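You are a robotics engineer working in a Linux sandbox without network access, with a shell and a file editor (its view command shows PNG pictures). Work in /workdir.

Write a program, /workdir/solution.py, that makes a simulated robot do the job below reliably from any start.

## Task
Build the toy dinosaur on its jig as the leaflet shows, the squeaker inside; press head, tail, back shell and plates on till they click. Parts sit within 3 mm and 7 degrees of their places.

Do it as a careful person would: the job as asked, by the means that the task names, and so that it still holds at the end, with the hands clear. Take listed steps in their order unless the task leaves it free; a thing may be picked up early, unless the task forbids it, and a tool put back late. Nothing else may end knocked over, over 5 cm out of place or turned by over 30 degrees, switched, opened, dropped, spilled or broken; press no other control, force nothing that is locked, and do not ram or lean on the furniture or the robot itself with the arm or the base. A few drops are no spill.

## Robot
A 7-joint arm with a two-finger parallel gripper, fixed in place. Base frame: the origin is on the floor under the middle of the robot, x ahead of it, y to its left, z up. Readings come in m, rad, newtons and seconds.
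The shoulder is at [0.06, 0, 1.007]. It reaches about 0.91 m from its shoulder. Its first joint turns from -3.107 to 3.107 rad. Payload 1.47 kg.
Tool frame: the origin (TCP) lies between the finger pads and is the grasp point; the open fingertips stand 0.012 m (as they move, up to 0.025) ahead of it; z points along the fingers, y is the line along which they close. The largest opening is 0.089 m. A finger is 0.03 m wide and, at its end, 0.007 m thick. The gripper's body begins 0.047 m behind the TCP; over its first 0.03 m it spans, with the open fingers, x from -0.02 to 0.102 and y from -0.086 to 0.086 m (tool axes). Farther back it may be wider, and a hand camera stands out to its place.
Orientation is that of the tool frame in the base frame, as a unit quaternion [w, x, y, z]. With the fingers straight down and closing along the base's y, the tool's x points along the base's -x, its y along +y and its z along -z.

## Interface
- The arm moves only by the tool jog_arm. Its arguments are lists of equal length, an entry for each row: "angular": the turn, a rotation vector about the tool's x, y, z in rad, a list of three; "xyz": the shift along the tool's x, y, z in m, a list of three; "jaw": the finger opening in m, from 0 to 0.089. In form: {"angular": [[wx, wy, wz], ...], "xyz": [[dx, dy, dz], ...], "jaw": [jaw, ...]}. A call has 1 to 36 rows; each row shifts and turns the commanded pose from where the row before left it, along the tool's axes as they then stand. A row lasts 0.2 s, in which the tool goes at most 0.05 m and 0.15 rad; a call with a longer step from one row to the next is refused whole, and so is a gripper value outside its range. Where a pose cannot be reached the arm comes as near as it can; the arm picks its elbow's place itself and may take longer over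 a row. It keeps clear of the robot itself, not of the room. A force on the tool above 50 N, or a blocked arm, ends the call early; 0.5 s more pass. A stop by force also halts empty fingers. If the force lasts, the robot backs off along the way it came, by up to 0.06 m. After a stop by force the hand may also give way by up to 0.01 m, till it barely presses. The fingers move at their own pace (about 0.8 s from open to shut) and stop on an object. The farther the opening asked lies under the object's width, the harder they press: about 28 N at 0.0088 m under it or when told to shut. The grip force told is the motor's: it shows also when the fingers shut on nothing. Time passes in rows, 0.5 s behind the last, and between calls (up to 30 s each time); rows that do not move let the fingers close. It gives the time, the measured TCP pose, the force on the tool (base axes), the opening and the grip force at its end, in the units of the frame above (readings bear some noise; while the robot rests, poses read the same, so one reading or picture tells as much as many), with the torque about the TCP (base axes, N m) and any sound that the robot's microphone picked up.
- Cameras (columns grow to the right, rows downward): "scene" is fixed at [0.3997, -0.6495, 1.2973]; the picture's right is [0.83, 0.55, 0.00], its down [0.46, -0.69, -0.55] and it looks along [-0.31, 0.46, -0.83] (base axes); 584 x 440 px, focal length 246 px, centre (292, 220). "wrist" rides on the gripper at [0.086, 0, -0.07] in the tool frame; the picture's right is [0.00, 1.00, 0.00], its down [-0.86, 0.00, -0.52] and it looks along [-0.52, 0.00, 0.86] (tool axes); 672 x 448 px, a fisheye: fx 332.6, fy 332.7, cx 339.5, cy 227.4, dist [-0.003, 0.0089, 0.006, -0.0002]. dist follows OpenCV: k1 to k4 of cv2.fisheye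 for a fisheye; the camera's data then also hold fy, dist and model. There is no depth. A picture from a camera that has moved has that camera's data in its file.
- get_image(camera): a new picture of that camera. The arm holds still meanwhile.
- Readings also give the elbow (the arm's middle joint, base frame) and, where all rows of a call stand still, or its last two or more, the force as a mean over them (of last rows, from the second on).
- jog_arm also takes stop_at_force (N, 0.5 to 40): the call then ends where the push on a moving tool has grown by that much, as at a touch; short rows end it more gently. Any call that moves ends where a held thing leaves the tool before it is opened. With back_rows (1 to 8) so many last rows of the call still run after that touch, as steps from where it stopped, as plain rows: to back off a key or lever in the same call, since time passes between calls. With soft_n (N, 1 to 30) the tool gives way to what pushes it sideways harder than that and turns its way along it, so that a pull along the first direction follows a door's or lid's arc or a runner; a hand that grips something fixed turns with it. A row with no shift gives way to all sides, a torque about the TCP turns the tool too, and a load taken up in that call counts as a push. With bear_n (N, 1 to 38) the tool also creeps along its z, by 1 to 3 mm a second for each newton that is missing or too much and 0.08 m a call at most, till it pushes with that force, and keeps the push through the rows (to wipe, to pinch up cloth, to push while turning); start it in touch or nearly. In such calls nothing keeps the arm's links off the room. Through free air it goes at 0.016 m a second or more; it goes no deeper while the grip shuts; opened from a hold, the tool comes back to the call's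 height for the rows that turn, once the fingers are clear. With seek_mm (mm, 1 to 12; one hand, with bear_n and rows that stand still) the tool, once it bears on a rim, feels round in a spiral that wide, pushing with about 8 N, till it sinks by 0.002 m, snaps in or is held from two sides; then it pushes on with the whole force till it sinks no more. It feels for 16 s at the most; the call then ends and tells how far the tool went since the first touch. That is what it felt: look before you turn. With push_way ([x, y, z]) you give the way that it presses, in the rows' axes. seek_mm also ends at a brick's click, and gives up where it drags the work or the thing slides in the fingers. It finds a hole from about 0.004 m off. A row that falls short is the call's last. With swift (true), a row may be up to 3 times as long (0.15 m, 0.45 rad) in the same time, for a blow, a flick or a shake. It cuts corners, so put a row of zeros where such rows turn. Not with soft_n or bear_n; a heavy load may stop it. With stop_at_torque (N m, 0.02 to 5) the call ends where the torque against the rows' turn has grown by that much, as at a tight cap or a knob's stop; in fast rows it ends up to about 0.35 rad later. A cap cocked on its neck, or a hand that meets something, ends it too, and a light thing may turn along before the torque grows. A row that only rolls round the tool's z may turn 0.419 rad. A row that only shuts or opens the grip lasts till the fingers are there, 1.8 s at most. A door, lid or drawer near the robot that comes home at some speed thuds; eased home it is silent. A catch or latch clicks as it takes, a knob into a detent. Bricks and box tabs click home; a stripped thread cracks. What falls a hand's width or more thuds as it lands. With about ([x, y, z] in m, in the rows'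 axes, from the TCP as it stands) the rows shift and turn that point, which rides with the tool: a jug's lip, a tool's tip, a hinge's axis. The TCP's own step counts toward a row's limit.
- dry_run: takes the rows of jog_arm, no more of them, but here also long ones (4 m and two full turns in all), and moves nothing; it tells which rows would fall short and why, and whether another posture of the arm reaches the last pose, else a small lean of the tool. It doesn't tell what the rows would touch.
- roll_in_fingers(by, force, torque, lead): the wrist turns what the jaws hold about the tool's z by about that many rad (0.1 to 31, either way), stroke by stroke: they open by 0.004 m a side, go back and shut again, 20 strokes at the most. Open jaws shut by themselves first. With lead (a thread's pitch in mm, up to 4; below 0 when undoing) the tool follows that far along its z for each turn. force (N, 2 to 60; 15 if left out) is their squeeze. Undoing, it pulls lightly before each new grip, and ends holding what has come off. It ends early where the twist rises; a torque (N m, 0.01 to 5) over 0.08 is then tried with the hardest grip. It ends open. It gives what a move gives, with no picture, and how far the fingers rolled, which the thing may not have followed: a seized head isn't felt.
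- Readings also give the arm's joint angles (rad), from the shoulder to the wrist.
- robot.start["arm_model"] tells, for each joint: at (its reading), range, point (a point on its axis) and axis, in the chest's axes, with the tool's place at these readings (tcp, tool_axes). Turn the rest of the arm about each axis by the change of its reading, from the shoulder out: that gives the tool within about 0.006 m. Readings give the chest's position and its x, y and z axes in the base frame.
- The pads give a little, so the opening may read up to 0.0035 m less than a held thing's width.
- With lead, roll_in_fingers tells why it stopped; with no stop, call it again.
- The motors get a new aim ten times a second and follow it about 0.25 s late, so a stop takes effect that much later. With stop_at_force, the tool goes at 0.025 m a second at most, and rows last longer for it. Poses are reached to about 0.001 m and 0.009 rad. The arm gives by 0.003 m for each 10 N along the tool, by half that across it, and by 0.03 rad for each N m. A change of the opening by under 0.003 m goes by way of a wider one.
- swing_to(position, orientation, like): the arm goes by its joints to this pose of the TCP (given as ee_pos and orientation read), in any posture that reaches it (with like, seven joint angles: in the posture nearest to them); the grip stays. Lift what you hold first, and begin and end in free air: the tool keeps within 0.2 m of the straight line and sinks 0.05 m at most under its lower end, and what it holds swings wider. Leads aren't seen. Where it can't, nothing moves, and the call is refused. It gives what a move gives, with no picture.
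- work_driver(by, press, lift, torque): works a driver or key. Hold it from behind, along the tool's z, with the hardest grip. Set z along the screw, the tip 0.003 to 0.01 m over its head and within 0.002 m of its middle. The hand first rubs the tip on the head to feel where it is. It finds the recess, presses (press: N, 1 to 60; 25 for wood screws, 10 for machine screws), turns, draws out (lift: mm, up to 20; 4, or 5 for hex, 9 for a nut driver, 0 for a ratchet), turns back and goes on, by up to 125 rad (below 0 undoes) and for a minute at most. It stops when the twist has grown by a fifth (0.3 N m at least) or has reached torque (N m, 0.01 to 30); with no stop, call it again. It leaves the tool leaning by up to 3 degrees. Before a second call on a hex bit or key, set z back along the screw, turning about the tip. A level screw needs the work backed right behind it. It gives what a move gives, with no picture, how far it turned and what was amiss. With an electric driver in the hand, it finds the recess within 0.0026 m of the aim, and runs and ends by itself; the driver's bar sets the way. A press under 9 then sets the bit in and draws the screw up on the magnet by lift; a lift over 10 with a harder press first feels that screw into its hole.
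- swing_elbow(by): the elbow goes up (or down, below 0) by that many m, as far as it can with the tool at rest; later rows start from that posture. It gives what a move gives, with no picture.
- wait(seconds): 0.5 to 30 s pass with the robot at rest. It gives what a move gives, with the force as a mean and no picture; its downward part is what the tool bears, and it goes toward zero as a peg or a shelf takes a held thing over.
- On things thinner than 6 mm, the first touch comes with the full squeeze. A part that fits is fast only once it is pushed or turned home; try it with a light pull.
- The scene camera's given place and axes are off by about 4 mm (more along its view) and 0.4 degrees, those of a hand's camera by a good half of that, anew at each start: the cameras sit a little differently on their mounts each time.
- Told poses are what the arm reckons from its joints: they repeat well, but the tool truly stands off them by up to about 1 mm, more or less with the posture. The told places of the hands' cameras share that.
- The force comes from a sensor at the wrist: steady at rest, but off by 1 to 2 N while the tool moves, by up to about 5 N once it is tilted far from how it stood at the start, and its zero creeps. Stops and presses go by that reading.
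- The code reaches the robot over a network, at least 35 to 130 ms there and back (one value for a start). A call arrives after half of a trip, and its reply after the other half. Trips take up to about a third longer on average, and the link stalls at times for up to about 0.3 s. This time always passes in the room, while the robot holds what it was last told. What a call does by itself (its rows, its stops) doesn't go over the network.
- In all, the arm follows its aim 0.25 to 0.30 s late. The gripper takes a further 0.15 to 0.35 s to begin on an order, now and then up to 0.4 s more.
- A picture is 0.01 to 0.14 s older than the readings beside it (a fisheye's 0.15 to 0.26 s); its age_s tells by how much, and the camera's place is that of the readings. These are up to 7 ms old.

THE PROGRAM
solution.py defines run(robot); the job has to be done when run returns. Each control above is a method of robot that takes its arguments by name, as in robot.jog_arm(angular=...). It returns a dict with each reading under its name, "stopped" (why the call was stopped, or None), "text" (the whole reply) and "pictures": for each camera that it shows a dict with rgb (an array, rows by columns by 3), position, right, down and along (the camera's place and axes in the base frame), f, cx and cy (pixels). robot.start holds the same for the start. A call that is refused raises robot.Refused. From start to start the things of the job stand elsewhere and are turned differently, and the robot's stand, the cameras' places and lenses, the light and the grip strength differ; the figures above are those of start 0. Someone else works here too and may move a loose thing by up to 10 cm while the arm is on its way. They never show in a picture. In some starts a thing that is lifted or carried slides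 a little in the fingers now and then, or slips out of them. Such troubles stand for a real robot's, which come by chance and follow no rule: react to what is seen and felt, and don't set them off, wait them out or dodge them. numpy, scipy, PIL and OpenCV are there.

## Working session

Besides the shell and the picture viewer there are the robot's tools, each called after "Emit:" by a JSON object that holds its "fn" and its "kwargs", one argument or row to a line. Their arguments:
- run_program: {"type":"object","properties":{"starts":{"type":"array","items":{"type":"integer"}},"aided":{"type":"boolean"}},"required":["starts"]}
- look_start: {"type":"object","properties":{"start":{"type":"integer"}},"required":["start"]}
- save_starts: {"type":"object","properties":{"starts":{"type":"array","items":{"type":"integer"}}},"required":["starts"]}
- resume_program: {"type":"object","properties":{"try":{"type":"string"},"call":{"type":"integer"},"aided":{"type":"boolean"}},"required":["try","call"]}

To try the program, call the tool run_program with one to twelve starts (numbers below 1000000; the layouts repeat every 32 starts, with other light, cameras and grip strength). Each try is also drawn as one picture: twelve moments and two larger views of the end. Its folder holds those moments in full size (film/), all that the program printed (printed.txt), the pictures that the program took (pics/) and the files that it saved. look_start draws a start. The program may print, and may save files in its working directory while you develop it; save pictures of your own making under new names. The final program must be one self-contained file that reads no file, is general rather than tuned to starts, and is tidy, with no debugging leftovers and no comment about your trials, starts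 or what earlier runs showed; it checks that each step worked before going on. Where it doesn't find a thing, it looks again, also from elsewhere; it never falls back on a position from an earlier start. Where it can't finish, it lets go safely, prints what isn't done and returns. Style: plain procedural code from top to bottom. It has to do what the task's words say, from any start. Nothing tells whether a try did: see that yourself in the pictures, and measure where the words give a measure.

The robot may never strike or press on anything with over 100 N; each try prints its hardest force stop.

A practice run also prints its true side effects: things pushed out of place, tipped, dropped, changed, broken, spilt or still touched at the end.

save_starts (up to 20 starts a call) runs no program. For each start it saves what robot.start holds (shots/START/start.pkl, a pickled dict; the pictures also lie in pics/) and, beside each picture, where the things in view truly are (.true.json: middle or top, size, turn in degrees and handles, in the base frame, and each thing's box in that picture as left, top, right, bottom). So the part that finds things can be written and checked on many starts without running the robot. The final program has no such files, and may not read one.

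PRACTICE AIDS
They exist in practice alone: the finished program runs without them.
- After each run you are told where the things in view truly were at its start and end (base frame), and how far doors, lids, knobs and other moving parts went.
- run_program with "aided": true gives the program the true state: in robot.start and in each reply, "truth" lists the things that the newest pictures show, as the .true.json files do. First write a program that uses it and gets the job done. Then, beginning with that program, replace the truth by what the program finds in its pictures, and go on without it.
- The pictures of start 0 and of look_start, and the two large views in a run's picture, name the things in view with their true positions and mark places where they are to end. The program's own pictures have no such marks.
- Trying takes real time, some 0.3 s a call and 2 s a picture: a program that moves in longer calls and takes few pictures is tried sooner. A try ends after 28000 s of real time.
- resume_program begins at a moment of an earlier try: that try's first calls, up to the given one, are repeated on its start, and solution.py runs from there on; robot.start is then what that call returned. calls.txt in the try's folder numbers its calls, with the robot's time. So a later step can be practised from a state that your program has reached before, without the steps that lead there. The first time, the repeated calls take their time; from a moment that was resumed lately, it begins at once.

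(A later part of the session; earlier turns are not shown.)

View /workdir/pics/a.png

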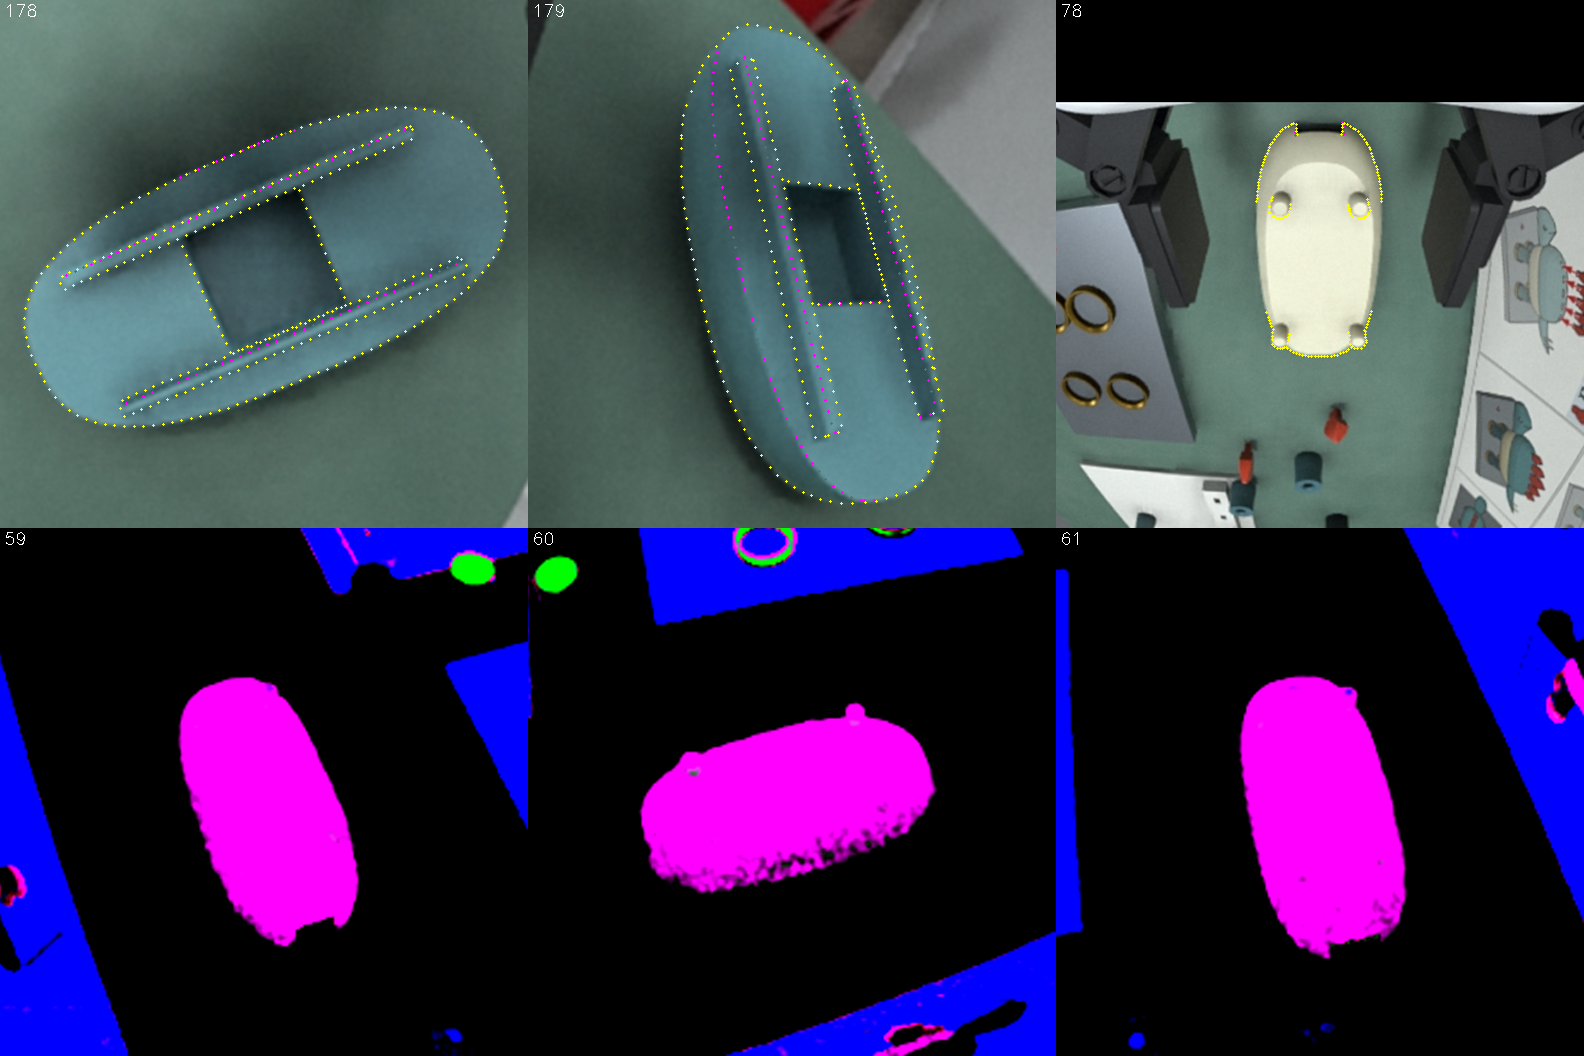

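```bash
cd /workdir && wc -l src/*.py && cat mk.sh && cat src/0_head.py src/a_geom.py src/b_shapes.py
```

```text
    99 src/0_head.py
    59 src/a_geom.py
   180 src/b_shapes.py
   286 src/c_vision.py
    69 src/d_arm.py
   150 src/e_room.py
   189 src/f_motion.py
   150 src/g_survey.py
   257 src/h_parts.py
   225 src/i_plan.py
   212 src/j_handle.py
   258 src/z_run.py
  2134 total
#!/bin/sh
# usage: mk.sh [dev file ...]  -> solution.py
cd /workdir; cat src/*.py "$@" > solution.py; python3 -m py_compile solution.py && wc -l solution.py
"""Builds the toy dinosaur on its jig: legs, belly shell, squeaker, head, tail, back shell and five plates.

Everything is found with the wrist camera, by fitting the parts' shapes to the edges in its pictures. Each part is
gripped in a way that suits both where it lies and where it goes, is measured again in the hand, is set in by feel,
and is checked by sight (and by its click) before the next one is fetched.
"""
import cv2
import numpy as np
from scipy import ndimage
from scipy.spatial import ConvexHull, cKDTree
from scipy.spatial.transform import Rotation

MM = 0.001
UP = np.array([0.0, 0.0, 1.0])

# The toy, in mm. On the jig and on the shells x points to the head.
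LEG_SPOTS = ((34.4, 15.7), (34.4, -15.7), (-34.4, 19.2), (-34.4, -19.2))
POST_X = 36.3
# The places in the leaflet's order: the step, the part, what bears it, and its x, y, z and turn (degrees) on that.
PLACES = ([(0, "leg", "jig", x, y, 14.4, 0) for x, y in LEG_SPOTS]
          + [(1, "belly", "jig", 0, 0, 32.9, 0), (2, "squeaker", "belly", 0, 0, 22, 0), (3, "head", "belly", POST_X, 0, 22, 0),
             (3, "tail", "belly", -POST_X, 0, 22, 180), (4, "back", "belly", 0, 0, 31, 0)]
          + [(5, size + " plate", "back", x, 0, z, 0) for size, x, z in (
              ("small", -44.3, 28.7), ("medium", -23.1, 32), ("large", 0, 32.8), ("medium", 23.1, 32), ("small", 44.3, 28.7))])
COVERED_BY = {"leg": "belly", "belly": "back", "squeaker": "back", "head": "back", "tail": "back"}
RAIL_Y = 58.2
RAIL_SLOTS = (("medium plate", -76.1, 5.45), ("small plate", -38.05, 4.45), ("large plate", 0, 6.45),
              ("small plate", 38.05, 4.45), ("medium plate", 76.1, 5.45))
FLAT_TOPS = {"jig": [(95, 55, 0, 14)], "tray": [(148, 88, 0, 4)], "board": [(100, 85, 0, 6), (95.2, 11.1, RAIL_Y, 18)]}
# What tells one end from the other (red arrow, hole, orange top): its place and radius, and how it shows.
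MARKS = {"jig": ((75.6, 0, 14.1), 6, "warmth"), "belly": ((22.0, 0, 22.2), 5.5, "warmth"),
         "leg": ((0, 0, 28), 7.5, "darkness"), "squeaker": ((0, 0, 25), 12, "warmth")}
MARK_CONTRAST = 0.25
USUAL_MAT = np.array([-0.23, -0.13, 4.86])
PLATES = ("small plate", "medium plate", "large plate")
PLATE_EDGE = 76.5
ROUND = ("leg", "squeaker")
ON_POSTS = ("head", "tail")
TWO_WAY = PLATES + ("back",)
# A small part also fits inside a big one's outline, so the big ones get a start.
SIZE_BONUS = {"back": 0.2, "head": 0.1, "tail": 0.09}
CLICKING = PLATES + ON_POSTS + ("back",)
# For each part: how far above its seat it meets the socket, how near to its seat it is surely in, and the height on
# its axis at which fingertips press on it (mm).
SOCKETS = {"leg": (6, 3.2, 28), "belly": (10, 4.5, 27), "squeaker": (5, 2.5, 25), "head": (14, 12, 15), "tail": (14, 12, 15),
           "back": (8, 3.8, 42.3), "small plate": (11, 6.5, 29), "medium plate": (11, 6.5, 36), "large plate": (11, 6.5, 43)}
# Where a part meets a rim, it is tried this far aside (mm, along and across the camera's line).
FEELERS = ((0, 0), (1.3, 0), (-1.3, 0), (0, 1.3), (0, -1.3), (2.5, 0), (-2.5, 0), (1.5, 2), (-1.5, 2), (-1.5, -2), (1.5, -2))
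PARTS_BY_COLOUR = {"teal": ("back", "head", "tail", "leg"), "red": PLATES, "black": ("squeaker",), "cream": ("belly",)}

# Grips: a cost, the closing line's turn about the part's z and x (degrees), the x and z of the pinch, the width there,
# and how far the fingertips may reach past the pinch, the best first (mm).
GRIPS = {
    "leg": [(0, 0, 0, 0, 20, 22.5, (8, 5, 3)), (4, 0, 90, 0, 14, 28, (5,)), (4, 0, 180, 0, 8, 23.8, (6, 4))],
    "squeaker": [(0, 0, 0, 0, 18, 25.8, (6, 4.5, 3)), (4, 0, 90, 0, 12.5, 25, (5,)), (4, 0, 180, 0, 7, 25.8, (6, 4))],
    "belly": [(0, 0, 0, 0, 33, 58.6, (9, 6, 3))] + [(4, 0, roll, 0, 29, 60, (7, 4)) for roll in (-20, -10, 10, 20)],
    "back": [(0, 0, 0, 0, 14, 59, (6, 4, 2))] + [(4, 0, roll, 0, 13, 60, (5, 3)) for roll in (-14, -8, 8, 14)],
    "head": [(0, 0, 0, 0, 11, 18.3, (5, 3, 1.5)), (3.5, 0, 0, 53, 14, 27, (9, 6, 3))]
            + [(4, 0, roll, 53, 14, 27.4, (6, 3)) for roll in (-20, -10, 10, 20)],
    "tail": [(0, 0, 0, 0, 11, 18.6, (5, 3, 1.5)), (3.5, 0, 0, 42, 8, 15, (5, 3))]
            + [(4, 0, roll, 42, 8, 15.2, (3, 1.5)) for roll in (-10, 10)] + [(4, spin, 0, 0, 11, 18.8, (5, 3)) for spin in (-20, 20)],
    "small plate": [(0, 0, 0, 0, 17.6, 10, (5, 3.6, 2.5)), (2.5, 90, 0, 0, 17.6, 15.8, (4, 2.5)), (6, 0, 90, 0, 14.5, 29, (3,))],
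    "medium plate": [(0, 0, 0, 0, 20.4, 10, (7, 5, 3)), (2.5, 90, 0, 0, 20.4, 19.2, (4, 2.5)), (6, 0, 90, 0, 18, 36, (3,))],
    "large plate": [(0, 0, 0, 0, 23.2, 10, (9, 6, 3)), (2.5, 90, 0, 0, 23.2, 22.2, (4, 2.5)), (6, 0, 90, 0, 21.5, 43, (3,))],
}
# Where along its x (mm) a long part that has rolled over is gripped; at the first of these it is rolled back.
WAISTS = {"head": (22, 53), "tail": (30, 45), "belly": (0, 33, -33), "back": (0, 33, -33)}
ROLL_STROKE = 0.034
# Where the fingers can't follow a part all the way in, they may let go higher: heights (mm) and their costs.
LET_GO = {"head": ((4.5, 0),), "tail": ((4.5, 0),), "leg": ((0, 0), (2, 1)), "squeaker": ((0, 0), (2, 1)),
          **{plate: ((0, 0), (2, 0.6), (4, 1.4)) for plate in PLATES}}
LET_GO_ON_TABLE = ((0, 0), (5, 3), (12, 6))

# What the big things look like from above: a colour between an outer and an inner oblong (half sizes and y, in mm).
FOOTPRINTS = {"leaflet": [("pale", (208, 15, 15), (0, 0, 0)), ("mat", (235, 22, -5), (214, 50, 46))],
              "tray": [("yellow", (154, 94, 0), (142, 82, 0)), ("pale", (135, 75, 0), (0, 0, 0))],
              "board": [("pale", (98, 83, 0), (0, 0, 0)), ("mat", (115, 100, 0), (103, 88, 0))],
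              "jig": [("pale", (93, 53, 0), (0, 0, 0)), ("mat", (110, 70, 0), (98, 58, 0))]}

# The robot.
UPPER_ARM, FOREARM, WRIST_OFFSET, HAND_LENGTH = 0.2977, 0.3512, 0.076, 0.247
UPPER_ARM_BEND, FOREARM_BEND = 0.1773, 0.2225
SHOULDER_HEIGHT = 0.267
WIDE_OPEN = 0.089
SEEN_BOXES = 6
HAND_SLACK = np.array([0, 0] + [3] * 10) * MM
FLOOR_SLACK = np.array([-0.4, 0] + [3] * 10) * MM
MOUNT_DOUBT = np.array([0.004, 0.004, 0.005, 0.008, 0.008, 0.008])
VIEW_DOUBT = np.array([0.3, 0.3, 1.2]) * MM

# Maps of the room.
CELL, MAP_CELLS = 0.005, 520
TRAVEL_HEIGHT = 0.06

MOST_FAILURES, MOST_MOVES = 8, 70

state = {}


# ---------------------------------------------------------------- geometry

def unit(v):
    return v / np.maximum(np.linalg.norm(v, axis=-1, keepdims=True), 1e-12)


def wrap(angle):
    return (angle + np.pi) % (2 * np.pi) - np.pi


def turn(vector):
    return Rotation.from_rotvec(vector).as_matrix()


def turn_vector(R):
    return Rotation.from_matrix(R[:3, :3]).as_rotvec()


def pose(place=(0, 0, 0), R=np.eye(3)):
    T = np.eye(4)
    T[:3, :3], T[:3, 3] = R, place
    return T


def flat_pose(x, y, z, yaw=0.0):
    return pose((x, y, z), turn(UP * yaw))


def inverse(T):
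    return pose(-T[:3, :3].T @ T[:3, 3], T[:3, :3].T)


def carry(T, points):
    return np.asarray(points) @ T[:3, :3].T + T[:3, 3]


def shifted(T, by):
    return pose(T[:3, 3] + by, T[:3, :3])


def heading(T):
    return np.arctan2(T[1, 0], T[0, 0])


def lean(T):
    return np.arccos(np.clip(T[2, 2], -1, 1))


def roll_of(T):
    """How far a part is rolled over about its x."""
    return np.arctan2(T[2, 1], T[2, 2])


def shortest_turn(a, b):
    """The rotation vector that takes direction a to direction b."""
    axis = np.cross(a, b)
    return unit(axis) * np.arctan2(np.linalg.norm(axis), np.dot(a, b))


# ---------------------------------------------------------------- shapes of the parts (built in mm, kept in m)

def loft(sections, caps=(True, True)):
    """A solid skinned over closed sections with equal numbers of corners."""
    sections = np.asarray(sections, float)
    count, n = sections.shape[:2]
    points, faces = list(sections.reshape(-1, 3)), []
    for i in range(count - 1):
        for j in range(n):
            a, b = i * n + j, i * n + (j + 1) % n
            faces += [(a, b, b + n), (a, b + n, a + n)]
    if caps[0]:
        faces += [(len(points), (j + 1) % n, j) for j in range(n)]
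        points.append(sections[0].mean(0))
    if caps[1]:
        faces += [(len(points), (count - 1) * n + j, (count - 1) * n + (j + 1) % n) for j in range(n)]
        points.append(sections[-1].mean(0))
    return np.array(points), np.array(faces)


def oval(a, b, z, x=0.0, y=0.0, n=24, power=2.0):
    t = (np.arange(n) + 0.5) * 2 * np.pi / n
    c, s = np.cos(t), np.sin(t)
    grow = 1 + np.pi ** 2 / (3 * n ** 2)
    return np.column_stack([x + grow * a * np.sign(c) * np.abs(c) ** (2 / power),
                            y + grow * b * np.sign(s) * np.abs(s) ** (2 / power), np.full(n, z)])


def oblong(a, b, z, x=0.0, y=0.0):
    return np.array([[x + a, y - b, z], [x + a, y + b, z], [x - a, y + b, z], [x - a, y - b, z]], float)


def turned(profile, x=0.0, y=0.0, n=24, caps=(True, True)):
    return loft([oval(r, r, z, x, y, n) for r, z in profile], caps)


def tube(stations, power):
    """A solid along x from stations of (x, half width, lowest z, highest z)."""
    return loft([oval(w, (high - low) / 2, x, 0, (high + low) / 2, 20, power)[:, [2, 0, 1]]
                 for x, w, low, high in stations])


def block(a, b, low, high, x=0.0, y=0.0):
    return loft([oblong(a, b, low, x, y), oblong(a, b, high, x, y)])


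def surface_points(triangles, spacing):
    found = []
    for a, b, c in triangles:
        m, n = (int(np.ceil(np.linalg.norm(side) / (0.7 * spacing))) + 1 for side in (b - a, c - a))
        u, v = np.meshgrid(np.linspace(0, 1, max(m, n)), np.linspace(0, 1, max(m, n)))
        inside = u + v <= 1.0001
        found.append(a + u[inside, None] * (b - a) + v[inside, None] * (c - a))
    found = np.concatenate(found)
    return found[np.unique(np.round(found / spacing), axis=0, return_index=True)[1]]


def make_shape(colour, solids, marks=(), blinds=(), crease=1.2, spacing=2.0):
    """Joins solids, marks (closed lines on an upward face) and blinds (solids that only hide) into one shape."""
    points, edges, sides, triangles = [], [], [], []
    for corners, faces in solids:
        base = len(points)
        points += list(corners)
        triangles.append(corners[faces])
        a, b, c = triangles[-1].transpose(1, 0, 2)
        owners = {}
        for face, normal in zip(faces + base, unit(np.cross(b - a, c - a))):
            for edge in zip(face, np.roll(face, 1)):
                owners.setdefault(tuple(sorted(edge)), []).append(normal)
        edges += [edge for edge, pair in owners.items() if len(pair) == 2]
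        sides += [pair for pair in owners.values() if len(pair) == 2]
    sharp = [np.dot(*pair) < np.cos(crease) for pair in sides]
    for line in marks:
        base = len(points)
        points += list(np.asarray(line, float))
        edges += [(base + j, base + (j + 1) % len(line)) for j in range(len(line))]
        sides += [[UP, UP]] * len(line)
        sharp += [True] * len(line)
    body = surface_points(np.concatenate(triangles), spacing) * MM
    triangles = np.concatenate(triangles + [corners[faces] for corners, faces in blinds])
    points, skin = np.array(points) * MM, surface_points(triangles, spacing) * MM
    low, high = points.min(0), points.max(0)
    axis = np.argmax(high - low)
    cuts = np.linspace(low[axis], high[axis], 5 if high[axis] - low[axis] > 0.06 else 3)
    slabs = [body[(body[:, axis] > a - spacing * MM) & (body[:, axis] < b + spacing * MM)] for a, b in zip(cuts, cuts[1:])]
    return {"colour": colour, "points": points, "edges": np.array(edges), "sides": np.array(sides),
            "sharp": np.array(sharp), "triangles": triangles * MM, "skin": skin, "middle": (low + high) / 2,
            "radius": np.linalg.norm(high - low) / 2, "slabs": [slab[ConvexHull(slab).vertices] for slab in slabs]}


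def jig_shape():
    rings = [turned([(15.35, 14), (15.35, 20), (15, 20), (12.65, 18.6), (12.65, 14)], x, y, 28, (False, False))
             for x, y in LEG_SPOTS]
    marks = [oval(r, r, 14.05, x, y, 28) for x, y in LEG_SPOTS for r in (15.5, 12.5)]
    marks.append([(72.7, 5.1, 14.1), (80.7, 0, 14.1), (72.7, -5.1, 14.1)])
    return make_shape(None, [block(95, 55, 0, 14)] + rings, marks, spacing=3)


def belly_wall(side):
    """One of the two walls between the belly shell's hollow and its outside."""
    sections = []
    for z, a, b in ((22, 60.65, 29.2), (27.3, 63, 29.7), (32.7, 63.95, 29.75), (38, 64.5, 29.8)):
        t = np.linspace(np.arcsin((10 / b) ** 1.4), np.pi - np.arcsin((8.5 / b) ** 1.4), 21)
        line = np.column_stack([a * np.sign(np.cos(t)) * np.abs(np.cos(t)) ** (1 / 1.4), b * np.sin(t) ** (1 / 1.4)])
        line = np.vstack([line, [(-48.2, 8.5), (-48.2, 20), (48.2, 20), (48.2, 10)]])
        sections.append(np.column_stack([line * [1, side], np.full(25, z)])[::side])
    points, faces = loft(sections, (False, False))
    top = np.array([(24, 0, 23), (23, 10, 22), (22, 20, 21)] + [(23 - (i >= 10), i, i + 1) for i in range(20)])
    return points, np.vstack([faces, 75 + (top if side > 0 else (24 - top)[:, ::-1])])


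def belly_shape():
    hull = [oval(a, b, z, n=40, power=2.8) for z, a, b in ((8.3, 49.1, 22), (13, 54.7, 26.6), (17, 58.2, 27.85), (22, 60.65, 29.2))]
    solids = [loft(hull, (True, False)), belly_wall(1), belly_wall(-1),
              turned([(15.55, 22), (15.55, 26.85), (13.25, 25), (13.25, 22)], caps=(False, False))]
    solids += [turned([(r, 22), (r, 33), (r - 1, 35.9)], x, 0, 12, (False, True)) for x, r in ((POST_X, 3.4), (-POST_X, 4.5))]
    solids += [turned([(2.9, 0), (4, 1.4), (4, 10)], x, y, 10, (True, False)) for x, y in LEG_SPOTS]
    floor = loft([oval(60, 29, z, power=2.8) for z in (21.8, 21.9)], (False, True))
    return make_shape("cream", solids, [[(19.2, 5, 22.2), (27.1, 0, 22.2), (19.2, -5, 22.2)]], [floor], spacing=2.5)


def back_shape():
    dome = ((6, 64.4, 29.75), (12.4, 64.05, 29.8), (18.8, 62.4, 28.8), (25.2, 59.2, 27.05), (30.5, 54.2, 24.05),
            (34.7, 48, 20.25), (37.9, 42.3, 16), (40.5, 31, 12), (42, 18.3, 6), (42.3, 12, 2))
    marks = [[(s * (x - a), -2.65, inner), (s * (x + a), -2.65, outer), (s * (x + a), 2.65, outer), (s * (x - a), 2.65, inner)]
             for x, a, inner, outer, signs in ((0, 6.3, 42.2, 42.2, (1,)), (23.1, 5.2, 41.9, 41.2, (1, -1)),
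                                               (44.3, 4.2, 38.9, 34.8, (1, -1))) for s in signs]
    underside = [block(47, 1.5, 0, 6, 0, y) for y in (17.8, -17.8)] + [block(16, 16, 5.8, 6)]
    return make_shape("teal", [loft([oval(a, b, z, n=40, power=2.76) for z, a, b in dome])] + underside, marks, spacing=2.5)


def hub(bore):
    return turned([(bore, 0), (9.55, 0), (9.55, 15), (bore, 15), (bore, 0)], caps=(False, False))


def head_shape():
    stations = ((7, 5.7, 0.4, 14.1), (12, 8.2, 0, 14.8), (22, 9.15, 0, 14.8), (32, 9.4, 0, 15.9), (40, 10.4, 0, 21.3),
                (48, 12.65, 0, 26.5), (52.7, 13.7, 0, 29.9), (66, 13.25, 0, 26), (74, 11.1, 0.9, 20.3),
                (80, 8.75, 1.6, 15.7), (82.9, 5.7, 2.9, 12.7))
    return make_shape("teal", [hub(3.5), tube(stations, 2.9)], crease=1.3)


def tail_shape():
    stations = ((7, 5.5, 0, 13.7), (12, 7.4, 0.2, 14.45), (25, 7.7, 0.5, 14.5), (40, 7.5, 0.8, 14.85), (50, 7.15, 2, 15.8),
                (60, 6.1, 4.6, 17.1), (70, 4.8, 9.7, 19.5), (80, 2.2, 15.6, 24), (88.3, 1, 20, 26))
    spikes = []
    for foot, point in (((62.8, 3.2, 16.6), (64.8, 8.7, 25.5)), ((74.5, 2.6, 19.8), (77, 8.7, 29.5))):
        for side in (1, -1):
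            a, b = np.multiply(foot, [1, side, 1]), np.multiply(point, [1, side, 1])
            corners, faces = turned([(2.3, 0), (0.7, np.linalg.norm(b - a))], n=8)
            spikes.append((corners @ turn(shortest_turn(UP, unit(b - a))).T + a, faces))
    return make_shape("teal", [hub(4.5), tube(stations, 3.0)], blinds=spikes, crease=1.3)


def plate_shape(tab, foot, width, height):
    blade = height - 10
    levels = ((tab - 1.4, 1.1, 0), (tab, 2.5, 1.5), (tab, 2.5, 10.1), (foot, 4.9, 10.1), (width, 4.9, 10 + 0.4 * blade),
              (0.74 * width, 4.35, 10 + 0.66 * blade), (0.85, 1.3, height))
    return make_shape("red", [loft([oblong(*level) for level in levels])], crease=0.5, spacing=1.5)


def build_shapes():
    leg = ((11, 0), (11.95, 1.5), (11.9, 8), (11.2, 14), (10.85, 20), (11.05, 28), (5.7, 28), (4.1, 26.3), (4.1, 14))
    squeaker = turned([(12.1, 0), (13.05, 1), (13.05, 23.9), (12, 25)], n=28)
    rim = [oval(a, b, z, n=56, power=14) for a, b, z in ((148, 88, 0), (155, 95, 14), (149, 89, 14), (141, 81, 4))]
    slots = [oblong(a, 2.95, 18.05, x, RAIL_Y) for kind, x, a in RAIL_SLOTS]
    sheet = loft([oblong(211, 1.5, 0), oblong(211, 1.5, 262, 0, 151)])
    strut = loft([oblong(211, 90, 0, 0, 103), oblong(211, 1, 250, 0, 150)])
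    return {
        "jig": jig_shape(), "belly": belly_shape(), "back": back_shape(), "head": head_shape(), "tail": tail_shape(),
        "leg": make_shape("teal", [turned(leg, n=28)], crease=0.6),
        "squeaker": make_shape("black", [squeaker], [oval(9.55, 9.55, 25.15), oval(2.3, 2.3, 25.15, n=12)], crease=1.3),
        "small plate": plate_shape(4, 4.7, 7.9, 29), "medium plate": plate_shape(5, 6, 9.6, 36),
        "large plate": plate_shape(6, 6.9, 11.1, 43),
        "tray": make_shape("yellow", [loft(rim)], crease=3, spacing=4),
        "board": make_shape(None, [block(100, 85, 0, 6), block(95.2, 11.1, 6.1, 18, 0, RAIL_Y)], slots, spacing=4),
        "leaflet": make_shape(None, [sheet], blinds=[strut], spacing=12),
    }
```

```bash
cd /workdir && cat src/h_parts.py
```

```text
# ---------------------------------------------------------------- finding the loose parts

def draw(mask, outlines, value):
    for outline in outlines:
        cv2.fillConvexPoly(mask, cv2.convexHull(np.round(16 * outline).astype(np.int32)), value, cv2.LINE_8, 4)
    return mask


def without(view, group, colour):
    """The view with those pixels left out in which these things hide the table or show this colour."""
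    outlines = []
    for thing in group:
        if thing["kind"] == "leaflet":
            outlines.append(skin_of(thing))
        elif thing["shape"]["colour"] == colour or colour == "black" and thing["kind"] == "leg" and thing["built"]:
            outlines += [carry(thing["T"], slab) for slab in thing["shape"]["slabs"]]
        elif colour == "black" and thing["kind"] == "jig":
            outlines += [carry(thing["T"], turned([(16, 14), (16, 20)], x, y)[0] * MM) for x, y in LEG_SPOTS]
        elif colour == "red" and thing["kind"] in ("jig", "belly"):
            outlines.append(carry(thing["T"], oval(7, 7, MARKS[thing["kind"]][0][2], MARKS[thing["kind"]][0][0]) * MM))
    covered = draw(np.zeros(view["open"].shape, np.uint8), [pixels(view, outline) for outline in outlines], 1)
    return dict(view, open=view["open"] * (1 - cv2.dilate(covered, np.ones((5, 5)))))


def patch_round(views, colour, spot, reach, cell):
    """One colour of each view, laid onto a level square round a spot."""
    grid = map_points(cell, 2 * int(reach / cell), spot[:2], spot[2])
    layers, shown = seen_from_above(views, [view["maps"][colour] for view in views], grid)
    return {"corner": grid[0, 0], "cell": cell, "layers": layers, "counted": 0.2 + 0.8 * shown,
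            "eyes": [camera_of(view)[:3, 3] for view in views]}


def overlap(shape, T, patch, search):
    """How well a shape's silhouettes match a patch (0 to 1) after the best level shift, and the shifted pose."""
    corner, cell = patch["corner"], patch["cell"]
    steps, rim, both, either = int(search / cell), int(0.005 / cell), 0, 1e-6
    slabs = [carry(T, slab) for slab in shape["slabs"]]
    for eye, layer, counted in zip(patch["eyes"], patch["layers"], patch["counted"]):
        outlines = [((eye + (slab - eye) * (corner[2] - eye[2]) / (slab[:, 2:] - eye[2]) - corner) / cell)[:, 1::-1] for slab in slabs]
        low, high = np.vstack(outlines).min(0).astype(int) - rim, np.vstack(outlines).max(0).astype(int) + rim + 2
        if low.min() < steps or high.max() + steps > len(layer):
            continue
        inside = draw(np.zeros((high - low)[::-1], np.float32), [outline - low for outline in outlines], 1)
        inside = (inside + cv2.erode(inside, cv2.getStructuringElement(cv2.MORPH_CROSS, (3, 3)))) / 2
        around = cv2.dilate(inside, np.ones((2 * rim + 1,) * 2)) - inside
        window = np.s_[low[1] - steps:high[1] + steps, low[0] - steps:high[0] + steps]
        both = both + cv2.matchTemplate(layer[window], inside, cv2.TM_CCORR)
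        either = either + cv2.matchTemplate(counted[window], inside, cv2.TM_CCORR) + cv2.matchTemplate(layer[window], around, cv2.TM_CCORR)
    scores = np.zeros((2 * steps + 1,) * 2) + both / either
    best = np.unravel_index(scores.argmax(), scores.shape)
    return scores[best], shifted(T, np.append(np.subtract(best, steps) * cell, 0))


def resting(shape, R, spot, floor):
    """The pose of a part that is turned by R, has its middle over a spot and touches a floor."""
    return pose(np.append((spot - R @ shape["middle"])[:2], floor - np.min(shape["skin"] @ R[2])), R)


def ways_to_lie(kind, odd):
    """The rotations in which a part commonly rests or, with odd, those in which it rests after a fall."""
    if kind in ROUND:
        ways = [(46, 0, 360, 30)] if odd else [(0, 0, 1, 1), (17, 0, 360, 45), (90, 0, 180, 15)]
    elif kind in PLATES:
        ways = ([(0, 111, 360, 15), (45, 0, 360, 20), (125, 0, 360, 20)] if odd else
                [(0, 0, 180, 15), (90, 0, 360, 15), (0, PLATE_EDGE, 360, 15)])
    else:
        yaws = 360 if kind in ("head", "tail") else 180
        ways = [(180, 0, yaws, 10), (90, 0, 360, 10), (-90, 0, yaws, 10)] if odd else [(0, 0, yaws, 10)]
    return [[turn(UP * np.radians(yaw)) @ turn(np.radians([roll, pitch, 0])) for yaw in range(0, yaws, step)]
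            for roll, pitch, yaws, step in ways]


def floors_near(spot):
    """The heights on which a part near this spot may stand: flat tops, the slots of the board's rail, and the toy."""
    near = spot + np.array([(x, y, 0) for x in (-0.015, 0, 0.015) for y in (-0.015, 0, 0.015)])
    flats, tops = floor_under(near), height_map(built())[map_cells(near)]
    slots = [thing["T"][2, 3] + 8 * MM for thing in things("board") if flats.max() > thing["T"][2, 3] + 17 * MM]
    return np.unique(np.round(np.concatenate([flats, slots, np.round(tops[tops > 0] / 0.008) * 0.008]), 3))


def polish(shape, T, patch):
    """Turns and lifts a guessed part step by step for as long as its silhouettes match better."""
    best = overlap(shape, T, patch, 0)
    for size in (0.35, 0.15):
        for _ in range(5):
            pivot = pose(carry(best[1], shape["middle"]))
            steps = [sign * size * x for x in np.diag([0, 0, 0.02, 1, 1, 1])[2:] for sign in (1, -1)]
            better = max((overlap(shape, nudge(pivot, x) @ best[1], patch, 0.008) for x in steps), key=lambda match: match[0])
            if better[0] < best[0] + 0.005:
                break
            best = better
    return best


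def guesses(kinds, views, spot, closely):
    """The part that best explains the colour at a spot, for each kind and way of lying, the likeliest first."""
    def guess(kind, score, T, odd):
        return new_thing(kind, T, score + SIZE_BONUS.get(kind, 0) * ramp(score, 0.2, 0.5) - 0.05 * odd)

    found, leaders, floors = [], [], floors_near(spot)
    for odd in (False, True):
        for kind in kinds if max((thing["quality"] for thing in found), default=0) < 0.68 else ():
            shape = state["shapes"][kind]
            cell, search = max(0.0008 if closely else 0.0012, shape["radius"] / 40), 0.7 * shape["radius"]
            patch = patch_round(views, shape["colour"], spot, 2 * shape["radius"] + search + 0.03, cell)
            for rotations in ways_to_lie(kind, odd):
                matches = [max((overlap(shape, resting(shape, R, spot, floor), patch, search) for R in rotations),
                               key=lambda match: match[0]) for floor in floors]
                found += [guess(kind, *match, odd) for match in matches]
                leaders.append((max(found[-len(floors):], key=quality_of), patch))
    best = max(found, key=quality_of)
    if closely and best["quality"] > 0.3 and (best["quality"] < 0.68 + SIZE_BONUS.get(best["kind"], 0) or len(floors) > 1):
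        for thing, patch in sorted(leaders, key=lambda leader: -leader[0]["quality"])[:5]:
            found.append(guess(thing["kind"], *polish(thing["shape"], thing["T"], patch), True))
    return sorted(found, key=quality_of, reverse=True)


def rests(part):
    """Whether a part neither floats in the air nor sinks into the toy or a flat top (but for the rail's slots)."""
    skin = skin_of(part)
    floors = floor_under(skin)
    slotted = np.where(floors > state["table_height"] + 17 * MM, state["table_height"] + 8 * MM, floors)
    others = surroundings(middle_of(part), loose(part["kind"]))[:, :3]
    for thing in built() if part["kind"] not in ("belly", "back") and np.linalg.norm(middle_of(part) - middle_of(toy()[0])) < 0.2 else ():
        points = carry(inverse(part["T"]), skin_of(thing))
        for faces in (ConvexHull(slab).equations for slab in part["shape"]["slabs"]):
            if np.sum(np.max(points @ faces[:, :3].T + faces[:, 3], 1) < -3 * MM) > 8:
                return False
    return (np.mean(skin[:, 2] < slotted - 2.5 * MM) < 0.06
            and (np.min(skin[:, 2] - floors) < 3.5 * MM or np.any(cKDTree(skin).query(others, distance_upper_bound=4 * MM)[0] < 1)))


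def settled(shape, T):
    """The pose of a plate that lies quite flat on its face or its edge, if this pose is close to such a one."""
    middle, edge = carry(T, shape["middle"]), np.radians(PLATE_EDGE)
    for up in ((0, 1, 0), (0, -1, 0), (np.sin(edge), 0, np.cos(edge)), (-np.sin(edge), 0, np.cos(edge))):
        flat = resting(shape, turn(shortest_turn(T[:3, :3] @ up, UP)) @ T[:3, :3], middle, floor_under(middle[None])[0])
        if T[2, :3] @ up > 0.99 and np.abs(carry(flat, shape["points"]) - carry(T, shape["points"])).max() < 1.8 * MM:
            return flat
    return T


def fit_part(guess, views, screens):
    """Fits a guessed part to the edges, as resting flat unless a leaning pose fits clearly better."""
    def attempt(T, doubt, widths=(5, 3, 2, 1.5, 1, 1)):
        motion, quality = fit([(shape, T)], views, doubt, widths=widths, screens=screens)
        return quality, motion @ T

    kind, shape, swing = guess["kind"], guess["shape"], 0.005 / guess["shape"]["radius"]
    anyhow = np.array([0.003, 0.003, 0.004, swing, swing, swing])
    flat, free = attempt(guess["T"], [0.003, 0.003, 0.0002, 1e-4, 1e-4, swing]), attempt(guess["T"], anyhow)
    for _ in range(2 if max(flat[0], free[0]) < 0.6 else 0):
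        free = max(free, attempt(free[1], 2 * anyhow, (12, 9, 7, 5, 4, 3, 2, 1.5, 1, 1)), key=lambda match: match[0])
    quality, T = free if free[0] > flat[0] + 0.05 or 0.1 < lean(guess["T"]) < 1.5 else flat
    T = settled(shape, T) if kind in PLATES else T
    patch = patch_round(views, shape["colour"], carry(T, shape["middle"]), 2 * shape["radius"] + 0.02, max(0.0006, shape["radius"] / 60))
    return new_thing(kind, T, (quality + overlap(shape, T, patch, 0)[0]) * (0.5 if rests(dict(guess, T=T)) else 0.3))


def in_sight(point, view):
    """Whether a view shows a point, with neither the hand, the leaflet nor the toy in the way."""
    return (sample(view["open"], pixels(view, point[None]))[0] > 0.99
            and not screened(point, camera_of(view)[:3, 3], things("leaflet") + toy()))


def recognise(kinds, views, spot, closely):
    """The part at a spot. Seen closely, it is fitted to its edges and told from its look-alikes."""
    found = guesses(kinds, views, spot, closely)
    likeness = {thing["kind"]: thing["quality"] for thing in found[::-1]}
    if not closely or found[0]["quality"] < 0.35:
        return dict(found[0], likeness=likeness)
    screens = members(things("board", "tray") + toy())
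    fitted = [fit_part(guess, views, screens) for guess in found[:7] if guess["quality"] > found[0]["quality"] - 0.15]
    best = max(fitted, key=quality_of)
    best["sure"] = (best["quality"] > 0.6 and sum(in_sight(middle_of(best), view) for view in views) > 1
                    and all(other["quality"] < best["quality"] - 0.04 for other in fitted if other["kind"] != best["kind"]))
    if best["kind"] in MARKS:
        T, vote = right_way_round(best["kind"], best["T"], views)
        best = dict(best if T is best["T"] else fit_part(dict(best, T=T), views, screens), sure=best["sure"] and vote > 0.4)
    return dict(best, likeness=likeness, fitted=True)


def wanted(kinds):
    """How many places for these kinds of part are still empty."""
    return sum(place["part"] is None and place["kind"] in kinds for place in state["places"])


def colour_heat(views, colour, grid):
    """How strongly the views agree on a colour at each point of two stacked grids; the upper one needs them all."""
    layers, shown = seen_from_above(views, [view["maps"][colour] for view in views], grid)
    low, high = np.split(layers.sum(0) / np.maximum(shown.sum(0), min(len(views), 2)), 2)
    return cv2.GaussianBlur(np.vstack([low, (2 * high - 1).clip(0)]), (0, 0), 4 if colour == "cream" else 1)


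def find_parts(views, middle, reach, closely, sought=None):
    """Brings what is known of the loose parts round a point up to date with these views. Returns the parts seen.

    On the jig and on the toy, only the sought kind of part is looked for.
    """
    grid = np.vstack([map_points(0.003, 2 * int(reach / 0.003), middle[:2])] * 2)
    spots, seen = grid.reshape(-1, 3), []
    low, high = np.split(spots, 2)
    low[:, 2], high[:, 2] = floor_under(low) + 0.012, cv2.dilate(height_map(built()), np.ones((3, 3)))[map_cells(high)] + 0.01
    region = on_table(grid, 0.01) & (np.linalg.norm(grid[..., :2] - middle[:2], axis=2) < reach) & (grid[..., 2] > state["table_height"])
    at_toy = over_jig(grid) | (np.arange(len(grid)) >= len(grid) // 2)[:, None]
    for colour, kinds in sorted(PARTS_BY_COLOUR.items()):
        old, needed, new = loose(*kinds), [kind for kind in kinds if wanted([kind])], []
        left = [without(view, things(but=old), colour) for view in views]
        heat = colour_heat(left, colour, grid) * (region & (~at_toy | (sought in needed)))
        for _ in range(16 if needed else 0):
            spot = spots[heat.argmax()]
            if heat.max() < (0.2 if colour in ("red", "black") else 0.3):
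                break
            showing = [view for view in left if sample(view["open"], pixels(view, spot[None]))[0] > 0.99] or left
            nearest = sorted(showing, key=lambda view: np.linalg.norm(camera_of(view)[:3, 3] - spot))[:4]
            part = recognise([sought] if at_toy.flat[heat.argmax()] else needed, nearest, spot, closely)
            heat[np.linalg.norm(grid - spot, axis=2) < (0.05 if colour == "cream" else 0.014)] = 0
            least = 0.3 if not closely else 0.55 if over_jig(middle_of(part)) else 0.45
            if part["quality"] > least and on_table(middle_of(part), 0):
                new.append(part)
                left = [without(view, [part], colour) for view in left]
                heat[cKDTree(skin_of(part)[:, :2]).query(grid[..., :2], distance_upper_bound=0.012)[0] < 1] = 0
        for thing in old:
            place = middle_of(thing)
            same = [part for part in new if np.linalg.norm(place - middle_of(part)) < 0.5 * thing["shape"]["radius"] + 0.005]
            searched = np.linalg.norm((place - middle)[:2]) < reach - 0.01 and (thing["kind"] == sought or not over_jig(place))
            if same or searched and (sum(in_sight(place, view) for view in views) > 1 or closely and over_jig(place)):
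                state["things"] = things(but=[thing])
            for part in same:
                part.update({key: thing[key] for key in ("looks", "stops", "failures")})
        if closely and sum(thing["sure"] for thing in loose(*kinds) + new) >= wanted(kinds):
            new = [part for part in new if part["sure"] or part["quality"] > 0.6]
        state["things"] += new
        seen += new
    return seen


def inspect(point, kind, reach=0.07):
    """Looks for a kind of part at a place from close by, from more sides while the nearest one of its colour is in doubt."""
    set_jaw(WIDE_OPEN)
    views, part, colour = [], None, state["shapes"][kind]["colour"]
    for count in range(4):
        ends = None if part is None or part["kind"] not in ROUND or lean(part["T"]) < 1 else np.arctan2(*part["T"][1::-1, 2]) + np.pi * count
        view = look_at(point, views if ends is None else (), distance=0.13 + reach, azimuth=ends)
        views += [view] if view else []
        if count and views:
            seen = [thing for thing in find_parts(views, point, reach, True, kind) if thing["shape"]["colour"] == colour]
            part = min(seen, key=lambda thing: np.linalg.norm(middle_of(thing) - point), default=None)
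            if part is None and count > 1 or part and part["sure"]:
                break
            point = point if part is None else middle_of(part)
    if part:
        part["looks"] += 1
    state.update(last_seen=part, last_views=views)
    return part
```

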